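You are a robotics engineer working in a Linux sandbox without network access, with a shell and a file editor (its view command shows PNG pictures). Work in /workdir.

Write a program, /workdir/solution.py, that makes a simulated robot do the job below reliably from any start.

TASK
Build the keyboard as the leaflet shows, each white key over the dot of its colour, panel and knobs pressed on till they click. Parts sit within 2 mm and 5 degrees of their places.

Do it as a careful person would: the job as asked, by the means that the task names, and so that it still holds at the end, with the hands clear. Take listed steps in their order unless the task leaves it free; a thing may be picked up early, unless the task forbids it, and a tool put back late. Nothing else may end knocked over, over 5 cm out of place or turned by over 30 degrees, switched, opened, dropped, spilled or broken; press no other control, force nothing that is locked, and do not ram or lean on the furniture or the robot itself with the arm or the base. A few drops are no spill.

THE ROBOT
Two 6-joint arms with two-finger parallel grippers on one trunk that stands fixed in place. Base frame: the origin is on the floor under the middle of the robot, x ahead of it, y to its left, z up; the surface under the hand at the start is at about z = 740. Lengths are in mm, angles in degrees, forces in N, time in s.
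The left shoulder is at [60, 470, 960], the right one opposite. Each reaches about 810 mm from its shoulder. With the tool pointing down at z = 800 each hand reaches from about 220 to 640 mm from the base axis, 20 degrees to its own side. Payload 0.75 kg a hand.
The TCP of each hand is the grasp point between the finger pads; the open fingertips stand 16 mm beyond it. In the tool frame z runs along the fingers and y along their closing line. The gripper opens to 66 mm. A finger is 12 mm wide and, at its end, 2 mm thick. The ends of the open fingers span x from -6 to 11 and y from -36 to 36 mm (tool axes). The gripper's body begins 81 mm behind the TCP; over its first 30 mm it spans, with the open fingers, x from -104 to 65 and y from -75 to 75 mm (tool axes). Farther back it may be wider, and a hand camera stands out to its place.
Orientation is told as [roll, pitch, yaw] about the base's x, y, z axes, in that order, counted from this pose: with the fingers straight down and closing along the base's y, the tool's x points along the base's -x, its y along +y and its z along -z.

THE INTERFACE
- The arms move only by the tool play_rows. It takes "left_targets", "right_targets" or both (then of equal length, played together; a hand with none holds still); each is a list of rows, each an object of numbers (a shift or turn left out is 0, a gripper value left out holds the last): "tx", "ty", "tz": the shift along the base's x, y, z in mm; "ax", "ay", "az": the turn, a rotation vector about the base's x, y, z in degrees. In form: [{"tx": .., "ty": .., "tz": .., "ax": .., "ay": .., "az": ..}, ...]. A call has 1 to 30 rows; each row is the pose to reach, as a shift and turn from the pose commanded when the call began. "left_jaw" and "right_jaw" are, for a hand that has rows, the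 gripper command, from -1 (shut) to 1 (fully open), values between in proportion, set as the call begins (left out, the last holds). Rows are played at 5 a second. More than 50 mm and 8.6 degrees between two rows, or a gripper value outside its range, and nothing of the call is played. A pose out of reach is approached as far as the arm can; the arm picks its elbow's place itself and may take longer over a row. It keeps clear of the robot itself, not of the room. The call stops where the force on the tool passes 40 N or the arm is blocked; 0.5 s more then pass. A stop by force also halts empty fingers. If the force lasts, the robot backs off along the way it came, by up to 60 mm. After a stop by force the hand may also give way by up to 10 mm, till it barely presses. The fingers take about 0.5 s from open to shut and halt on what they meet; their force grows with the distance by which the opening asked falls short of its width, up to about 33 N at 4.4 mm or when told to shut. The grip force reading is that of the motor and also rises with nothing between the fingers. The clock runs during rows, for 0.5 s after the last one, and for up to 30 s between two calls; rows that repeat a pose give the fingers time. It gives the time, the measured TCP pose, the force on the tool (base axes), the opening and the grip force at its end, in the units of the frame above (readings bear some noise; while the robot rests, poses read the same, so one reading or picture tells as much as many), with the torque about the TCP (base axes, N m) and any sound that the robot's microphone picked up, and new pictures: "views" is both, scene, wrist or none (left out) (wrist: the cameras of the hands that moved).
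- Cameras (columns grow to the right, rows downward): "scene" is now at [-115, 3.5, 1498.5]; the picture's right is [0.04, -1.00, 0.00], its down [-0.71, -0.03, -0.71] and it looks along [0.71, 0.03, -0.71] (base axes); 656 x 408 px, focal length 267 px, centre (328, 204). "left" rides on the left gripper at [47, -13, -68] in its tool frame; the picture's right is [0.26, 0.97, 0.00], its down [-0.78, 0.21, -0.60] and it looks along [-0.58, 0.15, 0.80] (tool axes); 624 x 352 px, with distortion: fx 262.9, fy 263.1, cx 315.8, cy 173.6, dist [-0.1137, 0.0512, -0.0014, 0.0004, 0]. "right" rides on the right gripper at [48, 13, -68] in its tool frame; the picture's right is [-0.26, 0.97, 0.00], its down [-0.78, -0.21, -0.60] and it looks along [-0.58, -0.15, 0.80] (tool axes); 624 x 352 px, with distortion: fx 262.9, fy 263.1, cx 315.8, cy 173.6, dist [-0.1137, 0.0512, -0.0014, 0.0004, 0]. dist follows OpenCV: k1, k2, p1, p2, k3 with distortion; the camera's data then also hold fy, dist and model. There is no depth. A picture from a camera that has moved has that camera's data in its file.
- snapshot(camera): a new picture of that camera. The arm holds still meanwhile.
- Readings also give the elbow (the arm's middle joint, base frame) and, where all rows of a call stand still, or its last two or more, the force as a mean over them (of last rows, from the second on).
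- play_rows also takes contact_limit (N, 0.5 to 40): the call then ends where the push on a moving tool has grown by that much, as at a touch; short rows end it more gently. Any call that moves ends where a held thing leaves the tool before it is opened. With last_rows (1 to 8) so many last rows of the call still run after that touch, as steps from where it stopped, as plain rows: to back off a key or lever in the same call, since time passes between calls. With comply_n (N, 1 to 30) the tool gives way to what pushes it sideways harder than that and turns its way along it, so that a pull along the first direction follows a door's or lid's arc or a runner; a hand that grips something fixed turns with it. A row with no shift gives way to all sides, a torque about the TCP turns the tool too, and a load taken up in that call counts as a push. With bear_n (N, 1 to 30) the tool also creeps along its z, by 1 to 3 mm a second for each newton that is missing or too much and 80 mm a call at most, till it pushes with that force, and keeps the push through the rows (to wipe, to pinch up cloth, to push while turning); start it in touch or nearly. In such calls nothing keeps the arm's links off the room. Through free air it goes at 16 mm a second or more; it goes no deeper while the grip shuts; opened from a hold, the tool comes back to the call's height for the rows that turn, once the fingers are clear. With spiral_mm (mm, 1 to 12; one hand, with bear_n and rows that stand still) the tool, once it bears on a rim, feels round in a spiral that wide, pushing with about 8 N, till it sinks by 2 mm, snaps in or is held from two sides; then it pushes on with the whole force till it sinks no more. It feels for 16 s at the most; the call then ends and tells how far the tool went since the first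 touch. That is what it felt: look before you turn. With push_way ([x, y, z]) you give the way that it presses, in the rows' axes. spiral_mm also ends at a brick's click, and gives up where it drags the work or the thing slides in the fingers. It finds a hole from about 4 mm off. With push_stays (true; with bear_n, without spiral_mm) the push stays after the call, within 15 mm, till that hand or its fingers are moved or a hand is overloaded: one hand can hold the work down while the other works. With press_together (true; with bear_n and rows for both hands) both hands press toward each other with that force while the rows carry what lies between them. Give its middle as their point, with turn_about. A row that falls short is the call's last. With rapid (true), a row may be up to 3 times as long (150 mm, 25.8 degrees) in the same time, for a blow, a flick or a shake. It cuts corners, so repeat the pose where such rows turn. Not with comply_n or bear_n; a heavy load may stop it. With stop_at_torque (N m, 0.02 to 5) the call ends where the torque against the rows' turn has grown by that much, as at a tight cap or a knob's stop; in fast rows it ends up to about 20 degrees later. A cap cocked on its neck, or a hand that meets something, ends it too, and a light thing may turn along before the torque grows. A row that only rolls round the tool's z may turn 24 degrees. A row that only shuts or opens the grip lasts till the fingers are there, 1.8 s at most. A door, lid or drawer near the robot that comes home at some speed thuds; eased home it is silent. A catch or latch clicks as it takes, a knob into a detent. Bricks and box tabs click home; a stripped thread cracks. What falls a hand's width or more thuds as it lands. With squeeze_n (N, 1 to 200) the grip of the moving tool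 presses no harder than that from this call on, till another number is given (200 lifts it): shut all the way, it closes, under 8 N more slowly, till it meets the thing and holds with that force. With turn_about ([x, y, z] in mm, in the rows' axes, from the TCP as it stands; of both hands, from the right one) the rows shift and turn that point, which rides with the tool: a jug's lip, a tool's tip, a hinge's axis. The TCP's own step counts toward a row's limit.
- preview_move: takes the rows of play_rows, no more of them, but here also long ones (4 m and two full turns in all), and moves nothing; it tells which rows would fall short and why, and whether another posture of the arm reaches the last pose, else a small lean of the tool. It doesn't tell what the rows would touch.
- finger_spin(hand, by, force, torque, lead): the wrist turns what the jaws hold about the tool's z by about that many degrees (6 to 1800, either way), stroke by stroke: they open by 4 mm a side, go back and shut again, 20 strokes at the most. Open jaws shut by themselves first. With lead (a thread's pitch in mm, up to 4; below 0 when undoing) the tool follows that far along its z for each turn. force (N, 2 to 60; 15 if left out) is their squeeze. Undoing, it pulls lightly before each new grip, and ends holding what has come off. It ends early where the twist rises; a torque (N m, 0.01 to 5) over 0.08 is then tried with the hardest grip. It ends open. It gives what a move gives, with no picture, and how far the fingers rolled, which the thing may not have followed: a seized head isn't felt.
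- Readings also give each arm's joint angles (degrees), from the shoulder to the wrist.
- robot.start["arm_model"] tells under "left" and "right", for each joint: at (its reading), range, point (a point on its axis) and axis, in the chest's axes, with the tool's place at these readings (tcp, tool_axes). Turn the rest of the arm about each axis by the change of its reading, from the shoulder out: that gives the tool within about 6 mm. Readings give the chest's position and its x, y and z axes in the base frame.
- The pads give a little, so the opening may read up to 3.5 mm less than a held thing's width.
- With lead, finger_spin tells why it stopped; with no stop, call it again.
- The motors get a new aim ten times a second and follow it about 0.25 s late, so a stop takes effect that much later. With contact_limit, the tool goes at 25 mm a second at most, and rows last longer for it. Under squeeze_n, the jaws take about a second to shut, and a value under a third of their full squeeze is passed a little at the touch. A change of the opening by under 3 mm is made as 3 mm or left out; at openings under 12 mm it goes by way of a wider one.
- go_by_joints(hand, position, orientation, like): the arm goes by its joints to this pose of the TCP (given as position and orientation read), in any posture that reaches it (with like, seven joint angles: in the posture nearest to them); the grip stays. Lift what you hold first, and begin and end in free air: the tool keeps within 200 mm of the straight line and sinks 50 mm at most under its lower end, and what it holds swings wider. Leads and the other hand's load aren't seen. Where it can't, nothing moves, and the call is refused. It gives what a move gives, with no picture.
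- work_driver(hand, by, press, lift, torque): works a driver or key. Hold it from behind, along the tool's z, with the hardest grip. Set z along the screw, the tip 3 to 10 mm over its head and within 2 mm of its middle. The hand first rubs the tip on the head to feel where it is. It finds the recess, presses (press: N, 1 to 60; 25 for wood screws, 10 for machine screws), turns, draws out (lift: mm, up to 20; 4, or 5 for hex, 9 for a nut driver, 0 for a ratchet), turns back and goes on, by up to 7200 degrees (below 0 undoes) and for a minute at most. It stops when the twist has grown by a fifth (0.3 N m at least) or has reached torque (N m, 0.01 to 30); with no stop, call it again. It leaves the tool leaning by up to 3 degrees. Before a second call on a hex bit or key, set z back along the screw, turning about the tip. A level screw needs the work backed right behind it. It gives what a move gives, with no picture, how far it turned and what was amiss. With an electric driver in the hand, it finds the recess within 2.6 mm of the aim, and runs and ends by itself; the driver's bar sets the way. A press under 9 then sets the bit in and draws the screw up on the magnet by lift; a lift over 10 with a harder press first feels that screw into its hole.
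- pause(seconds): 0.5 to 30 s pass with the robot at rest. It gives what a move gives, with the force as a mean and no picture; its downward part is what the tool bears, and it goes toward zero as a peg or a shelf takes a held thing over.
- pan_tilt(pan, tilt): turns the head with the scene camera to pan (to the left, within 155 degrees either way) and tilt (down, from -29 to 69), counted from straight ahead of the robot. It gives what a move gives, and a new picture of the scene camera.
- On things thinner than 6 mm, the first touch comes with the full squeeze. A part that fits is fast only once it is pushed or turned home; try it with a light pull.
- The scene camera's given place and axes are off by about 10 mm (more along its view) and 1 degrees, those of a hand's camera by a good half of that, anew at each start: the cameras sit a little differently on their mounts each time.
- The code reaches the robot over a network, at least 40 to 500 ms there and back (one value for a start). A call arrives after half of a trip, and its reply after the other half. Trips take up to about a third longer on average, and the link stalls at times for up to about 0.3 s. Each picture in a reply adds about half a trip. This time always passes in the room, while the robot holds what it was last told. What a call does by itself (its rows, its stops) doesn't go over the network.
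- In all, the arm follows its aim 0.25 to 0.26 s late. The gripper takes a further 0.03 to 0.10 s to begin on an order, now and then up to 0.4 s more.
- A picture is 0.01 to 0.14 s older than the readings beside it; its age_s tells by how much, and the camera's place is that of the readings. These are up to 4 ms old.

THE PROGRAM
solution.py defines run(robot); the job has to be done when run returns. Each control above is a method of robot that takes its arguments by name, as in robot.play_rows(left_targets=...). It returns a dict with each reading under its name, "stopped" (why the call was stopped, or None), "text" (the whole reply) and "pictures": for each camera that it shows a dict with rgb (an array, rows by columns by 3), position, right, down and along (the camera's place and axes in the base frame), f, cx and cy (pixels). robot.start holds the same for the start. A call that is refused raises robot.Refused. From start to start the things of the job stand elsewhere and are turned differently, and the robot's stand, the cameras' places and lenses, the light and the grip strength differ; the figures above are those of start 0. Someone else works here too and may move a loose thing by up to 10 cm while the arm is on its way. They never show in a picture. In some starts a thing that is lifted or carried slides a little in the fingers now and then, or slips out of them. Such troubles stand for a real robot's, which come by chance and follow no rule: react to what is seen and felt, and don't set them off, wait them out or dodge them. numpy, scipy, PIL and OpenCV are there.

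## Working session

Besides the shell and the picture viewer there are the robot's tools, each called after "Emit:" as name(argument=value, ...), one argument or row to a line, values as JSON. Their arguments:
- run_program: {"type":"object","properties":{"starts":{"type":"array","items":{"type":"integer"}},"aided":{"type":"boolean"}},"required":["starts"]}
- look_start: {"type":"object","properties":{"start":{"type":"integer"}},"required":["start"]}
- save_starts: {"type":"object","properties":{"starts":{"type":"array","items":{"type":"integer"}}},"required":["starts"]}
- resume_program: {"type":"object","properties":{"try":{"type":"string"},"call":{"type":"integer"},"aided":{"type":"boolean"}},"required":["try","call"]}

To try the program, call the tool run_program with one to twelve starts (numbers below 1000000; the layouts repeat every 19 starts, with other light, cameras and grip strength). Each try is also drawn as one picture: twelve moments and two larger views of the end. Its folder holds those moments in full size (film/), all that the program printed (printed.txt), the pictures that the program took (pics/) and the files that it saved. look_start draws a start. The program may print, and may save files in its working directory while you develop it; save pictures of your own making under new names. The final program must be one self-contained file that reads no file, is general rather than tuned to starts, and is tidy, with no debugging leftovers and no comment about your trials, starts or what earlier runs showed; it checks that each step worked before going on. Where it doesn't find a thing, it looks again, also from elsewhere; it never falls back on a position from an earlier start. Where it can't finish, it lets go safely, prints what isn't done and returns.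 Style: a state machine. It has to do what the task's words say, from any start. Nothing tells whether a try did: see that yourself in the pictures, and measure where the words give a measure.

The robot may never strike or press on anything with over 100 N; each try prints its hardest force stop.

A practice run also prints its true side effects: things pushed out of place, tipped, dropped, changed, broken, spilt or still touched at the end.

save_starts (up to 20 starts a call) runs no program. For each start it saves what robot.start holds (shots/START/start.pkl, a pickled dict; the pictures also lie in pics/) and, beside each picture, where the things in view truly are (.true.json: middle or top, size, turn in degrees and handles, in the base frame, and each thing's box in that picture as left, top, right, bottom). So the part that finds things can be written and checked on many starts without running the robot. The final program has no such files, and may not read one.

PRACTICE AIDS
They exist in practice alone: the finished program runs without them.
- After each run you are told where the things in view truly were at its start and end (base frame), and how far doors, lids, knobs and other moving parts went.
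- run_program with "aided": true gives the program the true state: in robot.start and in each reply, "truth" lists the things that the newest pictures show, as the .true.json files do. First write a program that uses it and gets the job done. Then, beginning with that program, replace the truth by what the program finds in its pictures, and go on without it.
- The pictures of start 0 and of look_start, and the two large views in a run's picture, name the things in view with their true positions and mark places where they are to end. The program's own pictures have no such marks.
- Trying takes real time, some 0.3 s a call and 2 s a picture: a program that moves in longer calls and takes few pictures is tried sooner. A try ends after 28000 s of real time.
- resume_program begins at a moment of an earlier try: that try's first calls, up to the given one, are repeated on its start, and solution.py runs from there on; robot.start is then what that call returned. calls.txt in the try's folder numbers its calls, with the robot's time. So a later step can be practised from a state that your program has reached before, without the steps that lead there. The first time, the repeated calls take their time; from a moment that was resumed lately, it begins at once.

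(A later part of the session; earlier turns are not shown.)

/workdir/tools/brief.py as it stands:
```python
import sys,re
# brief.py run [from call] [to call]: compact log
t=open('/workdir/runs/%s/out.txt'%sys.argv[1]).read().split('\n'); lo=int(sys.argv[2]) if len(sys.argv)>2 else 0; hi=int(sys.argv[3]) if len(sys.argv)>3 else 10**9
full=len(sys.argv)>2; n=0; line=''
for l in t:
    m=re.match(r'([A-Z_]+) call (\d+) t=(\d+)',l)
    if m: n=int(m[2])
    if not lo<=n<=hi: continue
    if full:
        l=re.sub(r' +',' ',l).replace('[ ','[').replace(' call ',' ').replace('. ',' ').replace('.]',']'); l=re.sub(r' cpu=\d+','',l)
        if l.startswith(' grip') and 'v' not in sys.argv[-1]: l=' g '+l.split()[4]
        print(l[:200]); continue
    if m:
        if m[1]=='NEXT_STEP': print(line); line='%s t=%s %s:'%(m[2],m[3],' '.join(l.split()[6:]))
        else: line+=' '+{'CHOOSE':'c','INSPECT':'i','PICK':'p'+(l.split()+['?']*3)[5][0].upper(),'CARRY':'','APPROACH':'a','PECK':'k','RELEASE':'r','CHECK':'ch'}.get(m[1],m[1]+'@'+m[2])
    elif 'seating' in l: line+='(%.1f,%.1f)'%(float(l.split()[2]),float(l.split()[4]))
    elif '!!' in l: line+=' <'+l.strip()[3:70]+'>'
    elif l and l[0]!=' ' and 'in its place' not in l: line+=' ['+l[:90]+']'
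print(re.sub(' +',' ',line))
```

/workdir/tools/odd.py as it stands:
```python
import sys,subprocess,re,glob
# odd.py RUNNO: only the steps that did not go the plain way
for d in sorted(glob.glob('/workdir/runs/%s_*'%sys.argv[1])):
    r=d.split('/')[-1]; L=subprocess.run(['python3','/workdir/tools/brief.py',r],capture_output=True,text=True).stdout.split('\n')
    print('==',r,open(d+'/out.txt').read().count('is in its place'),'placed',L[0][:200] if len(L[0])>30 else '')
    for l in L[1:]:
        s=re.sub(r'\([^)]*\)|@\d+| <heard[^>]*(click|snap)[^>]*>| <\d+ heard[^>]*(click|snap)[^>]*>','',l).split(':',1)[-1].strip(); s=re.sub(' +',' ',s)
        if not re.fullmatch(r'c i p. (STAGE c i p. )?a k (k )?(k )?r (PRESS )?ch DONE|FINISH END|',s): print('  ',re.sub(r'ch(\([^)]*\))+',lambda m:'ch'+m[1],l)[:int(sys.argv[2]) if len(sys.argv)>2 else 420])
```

Emit:
run_program(
  starts=[171,172,173,174,175,176,177,178,179,180],
)

```text
start 171: the program ran to its end; ended at 1470 s after 539 calls; force stops 0; side effects: none; picture: runs/029_start171/film.png
truly, at the start (base frame, mm): red dot piano key middle [355.0, 170.0, 757.0], turned -93.0 degrees; black piano key middle [487.0, 55.0, 762.0], turned -88.0 degrees; orange dot piano key middle [312.0, -494.0, 755.0], turned 165.0 degrees; black piano key middle [487.0, 98.0, 762.0], turned -92.0 degrees; yellow dot piano key middle [583.0, -58.0, 757.0], turned -178.0 degrees; green dot piano key middle [450.0, -325.0, 757.0], turned 174.0 degrees; black piano key middle [356.0, 261.0, 762.0], turned -56.0 degrees; teal dot piano key middle [470.0, 326.0, 748.0], turned -6.0 degrees; black piano key middle [498.0, 225.0, 762.0], turned -110.0 degrees; blue dot piano key middle [438.0, -527.0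, 748.0], turned -85.0 degrees; black piano key middle [338.0, 332.0, 753.0], turned 62.0 degrees; purple dot piano key middle [337.0, 104.0, 757.0], turned -85.0 degrees; pink dot piano key middle [355.0, -280.0, 757.0], turned -89.0 degrees; contact strip middle [580.0, -360.0, 761.0], turned -90.0 degrees; modulation wheel middle [494.0, -430.0, 771.0], turned -90.0 degrees; control panel middle [577.0, 140.0, 761.0], turned -90.0 degrees
truly, at the end (base frame, mm): red dot piano key middle [439.0, -50.0, 777.0], turned -90.0 degrees; black piano key middle [464.0, -89.0, 782.0], turned -90.0 degrees; orange dot piano key middle [440.0, -74.0, 777.0], turned -90.0 degrees; black piano key middle [464.0, -60.0, 782.0], turned -90.0 degrees; yellow dot piano key middle [439.0, -97.0, 777.0], turned -90.0 degrees; green dot piano key middle [439.0, -121.0, 777.0], turned -90.0 degrees; black piano key middle [463.0, -184.0, 782.0], turned -90.0 degrees; teal dot piano key middle [439.0, -145.0, 777.0], turned -90.0 degrees; black piano key middle [464.0, -130.0, 782.0], turned -90.0 degrees; blue dot piano key middle [439.0, -168.0, 777.0], turned -90.0 degrees; black piano key middle [463.0, -156.0, 782.0], turned -91.0 degrees; purple dot piano key middle [439.0, -192.0, 777.0], turned -90.0 degrees; pink dot piano key middle [439.0, -215.0, 777.0], turned -90.0 degrees; modulation wheel middle [425.0, -9.0, 783.0], turned 90.0 degrees; control panel middle [509.0, -133.0, 791.0], turned -90.0 degrees; ribbed knob middle [519.0, -73.0, 805.0], turned 106.0 degrees

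start 172: the program ran to its end; ended at 1488 s after 541 calls; force stops 0; side effects: none; picture: runs/029_start172/film.png
truly, at the start (base frame, mm): red dot piano key middle [476.0, 393.0, 754.0], turned 173.0 degrees; black piano key middle [635.0, -22.0, 762.0], turned -155.0 degrees; orange dot piano key middle [355.0, -190.0, 757.0], turned -66.0 degrees; black piano key middle [537.0, 198.0, 762.0], turned -92.0 degrees; yellow dot piano key middle [335.0, 56.0, 757.0], turned 151.0 degrees; green dot piano key middle [415.0, -309.0, 757.0], turned 52.0 degrees; black piano key middle [537.0, 241.0, 762.0], turned -91.0 degrees; teal dot piano key middle [402.0, 409.0, 753.0], turned 3.0 degrees; black piano key middle [481.0, 294.0, 762.0], turned 94.0 degrees; blue dot piano key middle [526.0, -408.0, 748.0], turned 74.0 degrees; black piano key middle [594.0, 359.0, 762.0], turned -80.0 degrees; purple dot piano key middle [405.0, 215.0, 757.0], turned -87.0 degrees; pink dot piano key middle [383.0, -470.0, 748.0], turned -29.0 degrees; contact strip middle [630.0, -260.0, 761.0], turned -90.0 degrees; modulation wheel middle [545.0, -330.0, 771.0], turned -90.0 degrees; control panel middle [627.0, 240.0, 761.0], turned -90.0 degrees
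truly, at the end (base frame, mm): red dot piano key middle [474.0, 46.0, 777.0], turned -96.0 degrees; black piano key middle [487.0, -61.0, 782.0], turned -96.0 degrees; orange dot piano key middle [471.0, 23.0, 777.0], turned -96.0 degrees; black piano key middle [490.0, -35.0, 782.0], turned -96.0 degrees; yellow dot piano key middle [469.0, -1.0, 777.0], turned -96.0 degrees; green dot piano key middle [467.0, -24.0, 777.0], turned -96.0 degrees; black piano key middle [494.0, 6.0, 782.0], turned -96.0 degrees; teal dot piano key middle [464.0, -47.0, 777.0], turned -96.0 degrees; black piano key middle [497.0, 35.0, 782.0], turned -96.0 degrees; blue dot piano key middle [462.0, -71.0, 777.0], turned -96.0 degrees; black piano key middle [484.0, -88.0, 782.0], turned -96.0 degrees; purple dot piano key middle [460.0, -94.0, 777.0], turned -96.0 degrees; pink dot piano key middle [458.0, -117.0, 777.0], turned -96.0 degrees; contact strip middle [490.0, -38.0, 763.0], turned -96.0 degrees; modulation wheel middle [463.0, 87.0, 783.0], turned -96.0 degrees; control panel middle [535.0, -42.0, 791.0], turned -96.0 degrees

start 173: the program ran to its end; ended at 1452 s after 483 calls; force stops 0; side effects: none; picture: runs/029_start173/film.png
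truly, at the start (base frame, mm): red dot piano key middle [405.0, 270.0, 757.0], turned -93.0 degrees; black piano key middle [352.0, 68.0, 762.0], turned 144.0 degrees; orange dot piano key middle [405.0, -235.0, 757.0], turned -90.0 degrees; black piano key middle [503.0, 204.0, 762.0], turned -179.0 degrees; yellow dot piano key middle [405.0, 160.0, 757.0], turned -87.0 degrees; green dot piano key middle [435.0, -414.0, 753.0], turned -126.0 degrees; black piano key middle [543.0, 434.0, 753.0], turned 74.0 degrees; teal dot piano key middle [405.0, 325.0, 757.0], turned -93.0 degrees; black piano key middle [570.0, 295.0, 762.0], turned 11.0 degrees; blue dot piano key middle [354.0, -327.0, 757.0], turned -79.0 degrees; black piano key middle [437.0, 392.0, 758.0], turned -22.0 degrees; purple dot piano key middle [405.0, 215.0, 757.0], turned -87.0 degrees; pink dot piano key middle [405.0, -180.0, 757.0], turned -89.0 degrees; contact strip middle [630.0, -260.0, 761.0], turned -90.0 degrees; modulation wheel middle [544.0, -330.0, 771.0], turned -90.0 degrees; control panel middle [627.0, 240.0, 761.0], turned -90.0 degrees
truly, at the end (base frame, mm): red dot piano key middle [489.0, 48.0, 777.0], turned -90.0 degrees; black piano key middle [513.0, -31.0, 782.0], turned -90.0 degrees; orange dot piano key middle [489.0, 24.0, 777.0], turned -90.0 degrees; black piano key middle [514.0, 38.0, 782.0], turned -90.0 degrees; yellow dot piano key middle [489.0, 0.0, 777.0], turned -90.0 degrees; green dot piano key middle [489.0, -23.0, 777.0], turned -90.0 degrees; black piano key middle [514.0, -58.0, 782.0], turned -90.0 degrees; teal dot piano key middle [489.0, -46.0, 777.0], turned -90.0 degrees; black piano key middle [514.0, -85.0, 782.0], turned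 -90.0 degrees; blue dot piano key middle [490.0, -70.0, 777.0], turned -90.0 degrees; black piano key middle [514.0, 10.0, 782.0], turned -90.0 degrees; purple dot piano key middle [489.0, -93.0, 777.0], turned -90.0 degrees; pink dot piano key middle [489.0, -117.0, 777.0], turned -90.0 degrees; modulation wheel middle [475.0, 87.0, 783.0], turned -91.0 degrees; control panel middle [559.0, -35.0, 791.0], turned -90.0 degrees; ribbed knob middle [569.0, -35.0, 805.0], turned 60.0 degrees

start 174: the program ran to its end; ended at 1737 s after 611 calls; force stops 0; side effects: none; picture: runs/029_start174/film.png
truly, at the start (base frame, mm): red dot piano key middle [409.0, 243.0, 757.0], turned 80.0 degrees; black piano key middle [629.0, 21.0, 762.0], turned -32.0 degrees; orange dot piano key middle [405.0, -285.0, 757.0], turned -90.0 degrees; black piano key middle [537.0, 148.0, 762.0], turned -92.0 degrees; yellow dot piano key middle [330.0, 59.0, 757.0], turned 36.0 degrees; green dot piano key middle [505.0, -457.0, 748.0], turned 78.0 degrees; black piano key middle [537.0, 191.0, 762.0], turned -91.0 degrees; teal dot piano key middle [424.0, 336.0, 754.0], turned 142.0 degrees; black piano key middle [561.0, 253.0, 762.0], turned -176.0 degrees; blue dot piano key middle [348.0, -412.0, 757.0], turned -86.0 degrees; black piano key middle [575.0, 358.0, 753.0], turned 164.0 degrees; purple dot piano key middle [405.0, 165.0, 757.0], turned -87.0 degrees; pink dot piano key middle [405.0, -230.0, 757.0], turned -89.0 degrees; contact strip middle [630.0, -310.0, 761.0], turned -90.0 degrees; modulation wheel middle [544.0, -380.0, 771.0], turned -90.0 degrees; control panel middle [627.0, 190.0, 761.0], turned -90.0 degrees
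truly, at the end (base frame, mm): red dot piano key middle [473.0, -3.0, 777.0], turned -95.0 degrees; black piano key middle [490.0, -84.0, 782.0], turned -95.0 degrees; orange dot piano key middle [470.0, -27.0, 777.0], turned -95.0 degrees; black piano key middle [485.0, -137.0, 782.0], turned -95.0 degrees; yellow dot piano key middle [468.0, -50.0, 777.0], turned -95.0 degrees; green dot piano key middle [467.0, -74.0, 777.0], turned -95.0 degrees; black piano key middle [494.0, -43.0, 782.0], turned -95.0 degrees; teal dot piano key middle [464.0, -97.0, 777.0], turned -95.0 degrees; black piano key middle [496.0, -15.0, 782.0], turned -95.0 degrees; blue dot piano key middle [463.0, -120.0, 777.0], turned -95.0 degrees; black piano key middle [488.0, -110.0, 782.0], turned -95.0 degrees; purple dot piano key middle [460.0, -144.0, 777.0], turned -95.0 degrees; pink dot piano key middle [458.0, -167.0, 777.0], turned -95.0 degrees; modulation wheel middle [462.0, 38.0, 783.0], turned -95.0 degrees; control panel middle [535.0, -91.0, 791.0], turned -95.0 degrees; ribbed knob middle [539.0, -152.0, 805.0], turned 176.0 degrees

start 175: the program ran to its end; ended at 1602 s after 541 calls; force stops 0; side effects: none; picture: runs/029_start175/film.png
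truly, at the start (base frame, mm): red dot piano key middle [405.0, 170.0, 757.0], turned -93.0 degrees; black piano key middle [632.0, -146.0, 762.0], turned -138.0 degrees; orange dot piano key middle [405.0, -335.0, 757.0], turned -90.0 degrees; black piano key middle [537.0, 98.0, 762.0], turned -92.0 degrees; yellow dot piano key middle [331.0, -15.0, 757.0], turned 30.0 degrees; green dot piano key middle [386.0, -522.0, 753.0], turned 160.0 degrees; black piano key middle [499.0, 161.0, 762.0], turned -166.0 degrees; teal dot piano key middle [431.0, 298.0, 754.0], turned -177.0 degrees; black piano key middle [548.0, 289.0, 753.0], turned -97.0 degrees; blue dot piano key middle [405.0, -390.0, 757.0], turned -90.0 degrees; black piano key middle [537.0, 227.0, 762.0], turned -92.0 degrees; purple dot piano key middle [405.0, 115.0, 757.0], turned -87.0 degrees; pink dot piano key middle [405.0, -280.0, 757.0], turned -89.0 degrees; contact strip middle [630.0, -360.0, 761.0], turned -90.0 degrees; modulation wheel middle [545.0, -430.0, 771.0], turned -90.0 degrees; control panel middle [627.0, 140.0, 761.0], turned -90.0 degrees
truly, at the end (base frame, mm): red dot piano key middle [490.0, -48.0, 777.0], turned -90.0 degrees; black piano key middle [514.0, -57.0, 782.0], turned -90.0 degrees; orange dot piano key middle [490.0, -71.0, 777.0], turned -90.0 degrees; black piano key middle [514.0, -180.0, 782.0], turned -90.0 degrees; yellow dot piano key middle [489.0, -95.0, 777.0], turned -90.0 degrees; green dot piano key middle [490.0, -119.0, 777.0], turned -90.0 degrees; black piano key middle [514.0, -127.0, 782.0], turned -90.0 degrees; teal dot piano key middle [489.0, -142.0, 777.0], turned -90.0 degrees; black piano key middle [514.0, -86.0,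 782.0], turned -90.0 degrees; blue dot piano key middle [489.0, -166.0, 777.0], turned -90.0 degrees; black piano key middle [514.0, -154.0, 782.0], turned -90.0 degrees; purple dot piano key middle [489.0, -189.0, 777.0], turned -91.0 degrees; pink dot piano key middle [489.0, -212.0, 777.0], turned -90.0 degrees; modulation wheel middle [476.0, -8.0, 783.0], turned 90.0 degrees; control panel middle [560.0, -131.0, 791.0], turned -90.0 degrees; ribbed knob middle [569.0, -71.0, 805.0], turned -106.0 degrees

start 176: the program ran to its end; ended at 1620 s after 563 calls; force stops 0; side effects: none; picture: runs/029_start176/film.png
truly, at the start (base frame, mm): red dot piano key middle [405.0, 170.0, 757.0], turned -93.0 degrees; black piano key middle [350.0, -85.0, 762.0], turned -61.0 degrees; orange dot piano key middle [405.0, -335.0, 757.0], turned -90.0 degrees; black piano key middle [537.0, 98.0, 762.0], turned -92.0 degrees; yellow dot piano key middle [352.0, 68.0, 757.0], turned -91.0 degrees; green dot piano key middle [405.0, -445.0, 757.0], turned -89.0 degrees; black piano key middle [544.0, 308.0, 753.0], turned 25.0 degrees; teal dot piano key middle [405.0, 225.0, 757.0], turned -93.0 degrees; black piano key middle [549.0, 195.0, 762.0], turned -39.0 degrees; blue dot piano key middle [357.0, -397.0, 757.0], turned -92.0 degrees; black piano key middle [390.0, 330.0, 753.0], turned -47.0 degrees; purple dot piano key middle [405.0, 115.0, 757.0], turned -87.0 degrees; pink dot piano key middle [405.0, -280.0, 757.0], turned -89.0 degrees; contact strip middle [630.0, -360.0, 761.0], turned -90.0 degrees; modulation wheel middle [544.0, -430.0, 771.0], turned -90.0 degrees; control panel middle [627.0, 140.0, 761.0], turned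 -90.0 degrees
truly, at the end (base frame, mm): red dot piano key middle [489.0, -51.0, 777.0], turned -90.0 degrees; black piano key middle [513.0, -60.0, 782.0], turned -90.0 degrees; orange dot piano key middle [489.0, -74.0, 777.0], turned -90.0 degrees; black piano key middle [514.0, -130.0, 782.0], turned -90.0 degrees; yellow dot piano key middle [489.0, -98.0, 777.0], turned -90.0 degrees; green dot piano key middle [489.0, -122.0, 777.0], turned -90.0 degrees; black piano key middle [513.0, -156.0, 782.0], turned -90.0 degrees; teal dot piano key middle [489.0, -145.0, 777.0], turned -90.0 degrees; black piano key middle [514.0, -88.0, 782.0], turned -90.0 degrees; blue dot piano key middle [489.0, -169.0, 777.0], turned -90.0 degrees; black piano key middle [513.0, -183.0, 782.0], turned -90.0 degrees; purple dot piano key middle [489.0, -191.0, 777.0], turned -90.0 degrees; pink dot piano key middle [489.0, -215.0, 777.0], turned -90.0 degrees; modulation wheel middle [474.0, -10.0, 783.0], turned 90.0 degrees; control panel middle [559.0, -133.0, 791.0], turned -90.0 degrees; ribbed knob middle [568.0, -193.0, 805.0], turned 159.0 degrees

start 177: the program ran to its end; ended at 1610 s after 544 calls; force stops 0; side effects: none; picture: runs/029_start177/film.png
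truly, at the start (base frame, mm): red dot piano key middle [355.0, 170.0, 757.0], turned -93.0 degrees; black piano key middle [305.0, -16.0, 762.0], turned 176.0 degrees; orange dot piano key middle [355.0, -335.0, 757.0], turned -90.0 degrees; black piano key middle [487.0, 98.0, 762.0], turned -92.0 degrees; yellow dot piano key middle [355.0, 60.0, 757.0], turned -87.0 degrees; green dot piano key middle [380.0, -465.0, 757.0], turned 105.0 degrees; black piano key middle [487.0, 141.0, 762.0], turned -91.0 degrees; teal dot piano key middle [350.0, 258.0, 757.0], turned -143.0 degrees; black piano key middle [457.0, 243.0, 762.0], turned 98.0 degrees; blue dot piano key middle [355.0, -390.0, 757.0], turned -90.0 degrees; black piano key middle [501.0, 338.0, 753.0], turned -118.0 degrees; purple dot piano key middle [355.0, 115.0, 757.0], turned -87.0 degrees; pink dot piano key middle [503.0, -326.0, 757.0], turned -154.0 degrees; contact strip middle [580.0, -360.0, 761.0], turned -90.0 degrees; modulation wheel middle [495.0, -430.0, 771.0], turned -90.0 degrees; control panel middle [577.0, 140.0, 761.0], turned -90.0 degrees
truly, at the end (base frame, mm): red dot piano key middle [439.0, -51.0, 777.0], turned -90.0 degrees; black piano key middle [464.0, -59.0, 782.0], turned -90.0 degrees; orange dot piano key middle [439.0, -74.0, 777.0], turned -90.0 degrees; black piano key middle [463.0, -156.0, 782.0], turned -90.0 degrees; yellow dot piano key middle [439.0, -98.0, 777.0], turned -90.0 degrees; green dot piano key middle [439.0, -121.0, 777.0], turned -90.0 degrees; black piano key middle [463.0, -129.0, 782.0], turned -90.0 degrees; teal dot piano key middle [439.0, -144.0, 777.0], turned -90.0 degrees; black piano key middle [463.0, -88.0, 782.0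], turned -90.0 degrees; blue dot piano key middle [439.0, -168.0, 777.0], turned -90.0 degrees; black piano key middle [463.0, -182.0, 782.0], turned -90.0 degrees; purple dot piano key middle [439.0, -191.0, 777.0], turned -90.0 degrees; pink dot piano key middle [439.0, -215.0, 777.0], turned -90.0 degrees; modulation wheel middle [424.0, -9.0, 783.0], turned 90.0 degrees; control panel middle [509.0, -132.0, 791.0], turned -90.0 degrees; ribbed knob middle [519.0, -72.0, 805.0], turned 108.0 degrees

start 178: the program ran to its end; ended at 1411 s after 523 calls; force stops 0; side effects: none; picture: runs/029_start178/film.png
truly, at the start (base frame, mm): red dot piano key middle [405.0, 270.0, 757.0], turned -93.0 degrees; black piano key middle [352.0, -64.0, 762.0], turned 28.0 degrees; orange dot piano key middle [403.0, -274.0, 757.0], turned 94.0 degrees; black piano key middle [537.0, 198.0, 762.0], turned -92.0 degrees; yellow dot piano key middle [483.0, 155.0, 757.0], turned -87.0 degrees; green dot piano key middle [405.0, -345.0, 757.0], turned -89.0 degrees; black piano key middle [433.0, 433.0, 753.0], turned -180.0 degrees; teal dot piano key middle [405.0, 325.0, 757.0], turned -93.0 degrees; black piano key middle [537.0, 284.0, 762.0], turned -88.0 degrees; blue dot piano key middle [372.0, -430.0, 753.0], turned -145.0 degrees; black piano key middle [521.0, 412.0, 753.0], turned 79.0 degrees; purple dot piano key middle [405.0, 215.0, 757.0], turned -87.0 degrees; pink dot piano key middle [405.0, -180.0, 757.0], turned -89.0 degrees; contact strip middle [630.0, -260.0, 761.0], turned -90.0 degrees; modulation wheel middle [544.0, -330.0, 771.0], turned -90.0 degrees; control panel middle [627.0, 240.0, 761.0], turned -90.0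 degrees
truly, at the end (base frame, mm): red dot piano key middle [489.0, 48.0, 777.0], turned -90.0 degrees; black piano key middle [514.0, -31.0, 782.0], turned -90.0 degrees; orange dot piano key middle [489.0, 24.0, 777.0], turned -90.0 degrees; black piano key middle [513.0, 10.0, 782.0], turned -91.0 degrees; yellow dot piano key middle [489.0, 0.0, 777.0], turned -90.0 degrees; green dot piano key middle [489.0, -23.0, 777.0], turned -91.0 degrees; black piano key middle [514.0, 38.0, 782.0], turned -91.0 degrees; teal dot piano key middle [488.0, -47.0, 777.0], turned -91.0 degrees; black piano key middle [514.0, -85.0, 782.0], turned -90.0 degrees; blue dot piano key middle [488.0, -70.0, 777.0], turned -90.0 degrees; black piano key middle [513.0, -58.0, 782.0], turned -90.0 degrees; purple dot piano key middle [489.0, -93.0, 777.0], turned -90.0 degrees; pink dot piano key middle [489.0, -117.0, 777.0], turned -90.0 degrees; modulation wheel middle [475.0, 87.0, 783.0], turned -91.0 degrees; control panel middle [559.0, -35.0, 791.0], turned -90.0 degrees; ribbed knob middle [568.0, -35.0, 805.0], turned 174.0 degrees

start 179: the program ran to its end; ended at 1496 s after 547 calls; force stops 0; side effects: none; picture: runs/029_start179/film.png
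truly, at the start (base frame, mm): red dot piano key middle [355.0, 400.0, 748.0], turned 101.0 degrees; black piano key middle [487.0, 155.0, 762.0], turned -88.0 degrees; orange dot piano key middle [355.0, -235.0, 757.0], turned -90.0 degrees; black piano key middle [487.0, 198.0, 762.0], turned -92.0 degrees; yellow dot piano key middle [355.0, 160.0, 757.0], turned -87.0 degrees; green dot piano key middle [393.0, -334.0, 757.0], turned 75.0 degrees; black piano key middle [487.0, 266.0, 762.0], turned 126.0 degrees; teal dot piano key middle [468.0, 324.0, 757.0], turned -97.0 degrees; black piano key middle [340.0, 310.0, 762.0], turned -82.0 degrees; blue dot piano key middle [447.0, -436.0, 748.0], turned 130.0 degrees; black piano key middle [474.0, 443.0, 753.0], turned -175.0 degrees; purple dot piano key middle [355.0, 215.0, 757.0], turned -87.0 degrees; pink dot piano key middle [355.0, -180.0, 757.0], turned -89.0 degrees; contact strip middle [580.0, -260.0, 761.0], turned -90.0 degrees; modulation wheel middle [495.0, -330.0, 771.0], turned -90.0 degrees; control panel middle [577.0, 240.0, 761.0], turned -90.0 degrees
truly, at the end (base frame, mm): red dot piano key middle [439.0, 48.0, 777.0], turned -90.0 degrees; black piano key middle [463.0, -31.0, 782.0], turned -90.0 degrees; orange dot piano key middle [439.0, 25.0, 777.0], turned -90.0 degrees; black piano key middle [463.0, -57.0, 782.0], turned -90.0 degrees; yellow dot piano key middle [439.0, 1.0, 777.0], turned -90.0 degrees; green dot piano key middle [439.0, -22.0, 777.0], turned -90.0 degrees; black piano key middle [463.0, 10.0, 782.0], turned -90.0 degrees; teal dot piano key middle [439.0, -46.0, 777.0], turned -90.0 degrees; black piano key middle [463.0, -85.0, 782.0], turned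 -90.0 degrees; blue dot piano key middle [438.0, -69.0, 777.0], turned -90.0 degrees; black piano key middle [463.0, 38.0, 782.0], turned -90.0 degrees; purple dot piano key middle [438.0, -92.0, 777.0], turned -90.0 degrees; pink dot piano key middle [439.0, -116.0, 777.0], turned -90.0 degrees; contact strip middle [463.0, -34.0, 763.0], turned -90.0 degrees; modulation wheel middle [424.0, 90.0, 783.0], turned -90.0 degrees; control panel middle [509.0, -34.0, 791.0], turned -90.0 degrees

start 180: the program ran to its end; ended at 1702 s after 607 calls; force stops 0; side effects: none; picture: runs/029_start180/film.png
truly, at the start (base frame, mm): red dot piano key middle [482.0, 414.0, 748.0], turned -21.0 degrees; black piano key middle [594.0, 103.0, 762.0], turned 88.0 degrees; orange dot piano key middle [417.0, -247.0, 757.0], turned 172.0 degrees; black piano key middle [576.0, 159.0, 762.0], turned 101.0 degrees; yellow dot piano key middle [455.0, 110.0, 757.0], turned -87.0 degrees; green dot piano key middle [455.0, -395.0, 757.0], turned -89.0 degrees; black piano key middle [587.0, 191.0, 762.0], turned -91.0 degrees; teal dot piano key middle [473.0, 243.0, 757.0], turned -133.0 degrees; black piano key middle [587.0, 234.0, 762.0], turned -88.0 degrees; blue dot piano key middle [455.0, -340.0, 757.0], turned -90.0 degrees; black piano key middle [560.0, 329.0, 760.0], turned -3.0 degrees; purple dot piano key middle [455.0, 165.0, 757.0], turned -87.0 degrees; pink dot piano key middle [483.0, -467.0, 748.0], turned -90.0 degrees; contact strip middle [680.0, -310.0, 761.0], turned -90.0 degrees; modulation wheel middle [595.0, -380.0, 771.0], turned -90.0 degrees; control panel middle [677.0, 190.0, 761.0], turned -90.0 degrees
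truly, at the end (base frame, mm): red dot piano key middle [539.0, 0.0, 777.0], turned -90.0 degrees; black piano key middle [564.0, -106.0, 782.0], turned -90.0 degrees; orange dot piano key middle [539.0, -23.0, 777.0], turned -90.0 degrees; black piano key middle [563.0, -79.0, 782.0], turned -90.0 degrees; yellow dot piano key middle [539.0, -47.0, 777.0], turned -90.0 degrees; green dot piano key middle [539.0, -70.0, 777.0], turned -90.0 degrees; black piano key middle [563.0, -37.0, 782.0], turned -90.0 degrees; teal dot piano key middle [539.0, -94.0, 777.0], turned -90.0 degrees; black piano key middle [563.0, -132.0, 782.0], turned -90.0 degrees; blue dot piano key middle [539.0, -118.0, 777.0], turned -90.0 degrees; black piano key middle [563.0, -9.0, 782.0], turned -90.0 degrees; purple dot piano key middle [539.0, -141.0, 777.0], turned -90.0 degrees; pink dot piano key middle [539.0, -165.0, 777.0], turned -90.0 degrees; modulation wheel middle [524.0, 39.0, 783.0], turned -89.0 degrees; control panel middle [609.0, -82.0, 791.0], turned -90.0 degrees; ribbed knob middle [618.0, -22.0, 805.0], turned -114.0 degrees
```

```bash
cd /workdir; python3 tools/odd.py 029 520; cat runs/029_start171/printed.txt | head
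```

```text
== 029_start171 19 placed 
   146 t=458 teal key: c i pL  STAGE@154 c i pR <167 stopped in row 7 (right hand): the held thing left the tool; th> [stopped: stopped in row 7 (right hand): the held thing left the tool; the commanded pose i] BACK_OFF@167 LOST@167 c i pR  a k(4.1,18.8) k(3.7,18.7) k(2.4,18.2) k(1.3,7.5)(1.1,2.4) r ch(0.6,-0.5) DONE@197
   333 t=937 black key 4: c i pL  STAGE@341 c i pR  a k(0.6,7.8)(0.8,6.6) r ch(0.6,2.5) MEND@365(1.9,2.0) PRESS@365 ch(0.8,-0.5) DONE@372
   372 t=1044 black key 5: c i pL  STAGE@380 c i pR  a k(0.3,8.6)(1.0,3.6) r ch(0.6,2.9) MEND@405(1.9,1.2) PRESS@405 ch(0.7,1.9) DONE@412
   513 t=1401 knob 3: c i c FIND@515 c i pR  a k(0.5,7.8)(0.5,2.7) r PRESS@530 <535 heard: snap> ch(0.8,-0.4) DONE@538
== 029_start172 19 placed 
   102 t=346 yellow key: c i pL  a <111 stopped in row 9 (left hand): the held thing left the tool; the> [stopped: stopped in row 9 (left hand): the held thing left the tool; the commanded pose is] BACK_OFF@111 LOST@111 c i pL  a k(0.7,9.0)(0.6,1.4) r ch(0.7,-0.0) DONE@129
   254 t=768 black key 1: c DRAW_CASE@254 LOCATE_CASE@262 c i pL  STAGE@273 c i pL  a k(0.5,9.5)(1.2,7.2) r ch(1.0,0.9) DONE@295
   311 t=926 black key 3: c i pL  a k(2.7,16.3) k(2.2,16.1) k(1.4,15.3) k(0.7,5.8)(0.5,3.9) r ch(1.1,1.3) DONE@340
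   340 t=991 black key 4: c i pL  a k [stopped: something is in the way] BACK_OFF@353  a k(1.4,7.3)(1.5,3.0) r ch(2.1,1.7) DONE@364
   479 t=1349 knob 2: c i pR  a k(1.1,9.8)(2.5,8.8) k(1.8,10.0) k(0.4,10.2) k(1.7,6.4)(1.7,2.0) r PRESS@508 <514 heard: snap> ch(0.2,-0.5) DONE@517
== 029_start173 19 placed 
== 029_start174 19 placed 
   121 t=422 green key: c i c i pR  a k(0.4,8.0) r ch(0.5,0.0) DONE@141
   247 t=775 black key 1: c DRAW_CASE@247 LOCATE_CASE@257 c i pR  STAGE@267 c i pL  a k(0.6,8.2)(1.1,2.0) r ch(1.3,0.7) DONE@289
   523 t=1532 knob 3: c i pR  a k(0.5,20.0) k(1.7,17.8) k(0.9,19.4) k(1.8,19.3) k(2.8,16.6) k(0.1,16.1) k(1.9,15.7) k(1.9,16.1) k  STAGE@566 c i pR  a k(0.4,9.4)(0.7,8.7) k(1.0,9.2)(1.1,9.1) k(1.7,9.1)(2.1,9.0) k(0.7,7.8)(0.6,7.8) r PRESS@601 <607 heard: snap> ch(0.6,-0.5) DONE@610
== 029_start175 19 placed 
   362 t=1112 black key 5: c FIND@362 c i pL  STAGE@374 c i pR  a k(0.8,8.0)(0.9,3.0) r ch(1.2,-0.5) DONE@395
== 029_start176 19 placed 
   157 t=516 teal key: c i pL  STAGE@165 c i c i pR  a k(0.8,7.5)(1.4,3.5) r ch(0.3,-0.0) DONE@189
   308 t=937 black key 3: c i pL  STAGE@317 c i pR  a k(0.6,11.9) k(2.3,15.3) k(3.8,15.9) k(1.1,6.5)(1.7,2.7) r ch(0.5,1.0) DONE@351
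== 029_start177 19 placed 
   231 t=726 black key 1: c i pR  a k(2.0,13.9) k(1.4,17.4) k(1.4,18.0) k(1.9,7.2)(1.9,5.5) r ch(1.1,0.0) DONE@261
   400 t=1220 panel: c i pL  STAGE@408 c i pR <422 stopped in row 6 (right hand): the held thing left the tool; th> [stopped: stopped in row 6 (right hand): the held thing left the tool; the commanded pose i] BACK_OFF@422 LOST@422 c i pR  a k(1.3,12.8)(0.5,10.1) r PRESS@437 <445 heard: snap> ch(0.8,1.5) DONE@448
== 029_start178 19 placed 
   71 t=258 orange key: c i pR  a k(2.3,16.9) k(2.9,16.9) k(4.0,16.1) k(3.6,16.5) k(3.3,16.8) k(2.4,16.6) k(0.4,7.6)(1.1,5.6) r ch(0.4,0.4) DONE@113
   147 t=433 teal key: c i c i pL  STAGE@156 c i pR  a k(0.3,9.1)(0.3,0.7) r ch(0.3,-0.2) DONE@179
   323 t=918 black key 5: c i pL  STAGE@331 c i pR  a k(0.8,8.5)(1.4,5.4) r ch(1.4,3.0) MEND@356(1.6,1.2) PRESS@356 ch(0.6,0.3) DONE@365
   397 t=1115 panel: c i pL  STAGE@405 c i pL  STAGE@417  STAGE@421 c i pR  a k(0.6,16.2)(0.4,3.0) r PRESS@441 <449 heard: snap> ch(0.4,1.1) DONE@452
== 029_start179 19 placed 
   176 t=570 purple key: c i pL  STAGE@184 c i pR  a k(1.7,13.6) k(1.1,18.9) k(2.1,16.2) k(3.0,16.8) k(3.4,17.2) k(3.0,17.6) k(1.7,17.9) k(1.4,10.2)(1.5,5.9) r ch(0.6,0.1) DONE@235
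   286 t=847 black key 3: c i pL  a k(0.9,15.2) k(1.0,15.4) k(1.5,16.1) k(3.2,16.1) k(1.0,9.0)(1.0,5.3) r ch(0.6,-0.2) DONE@320
   432 t=1209 knob 1: c i pR  a k(1.0,10.0) k(0.7,10.3) k(1.6,10.9) k(0.6,8.3)(0.5,1.2) r PRESS@463 <470 heard: snap> ch(0.1,-0.5) DONE@473
   496 t=1352 knob 3: c i pR  STAGE@504 c i pR  STAGE@516 c i pR  a k(0.5,7.3)(0.4,2.6) r PRESS@537 <543 heard: snap> ch(0.5,-0.3) DONE@546
== 029_start180 19 placed 
   154 t=512 green key: c i pR  a k  STAGE@162 c i pR  a k(0.8,7.5) r ch(0.3,-0.0) DONE@182
```

```bash
cd /workdir && ls && cat tools/build.sh && wc -l src/*.py && ls runs | tail -3 && diff -rq src v/src_029
```

```text
__pycache__
exp
pics
runs
shots
solution.py
src
start0
tools
v
#!/bin/bash
# build.sh [experiment file]: joins src (and an experiment) into solution.py
cd /workdir; cat src/*.py $1 > solution.py; python3 -m py_compile solution.py && wc -l solution.py
    15 src/00_head.py
    55 src/10_frames.py
    95 src/20_shapes.py
    43 src/25_parts.py
   187 src/30_views.py
   298 src/40_arm.py
    83 src/50_calibration.py
   393 src/60_finding.py
   374 src/70_planning.py
    85 src/75_fallen.py
   633 src/80_builder.py
  2261 total
029_start178
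029_start179
029_start180
```

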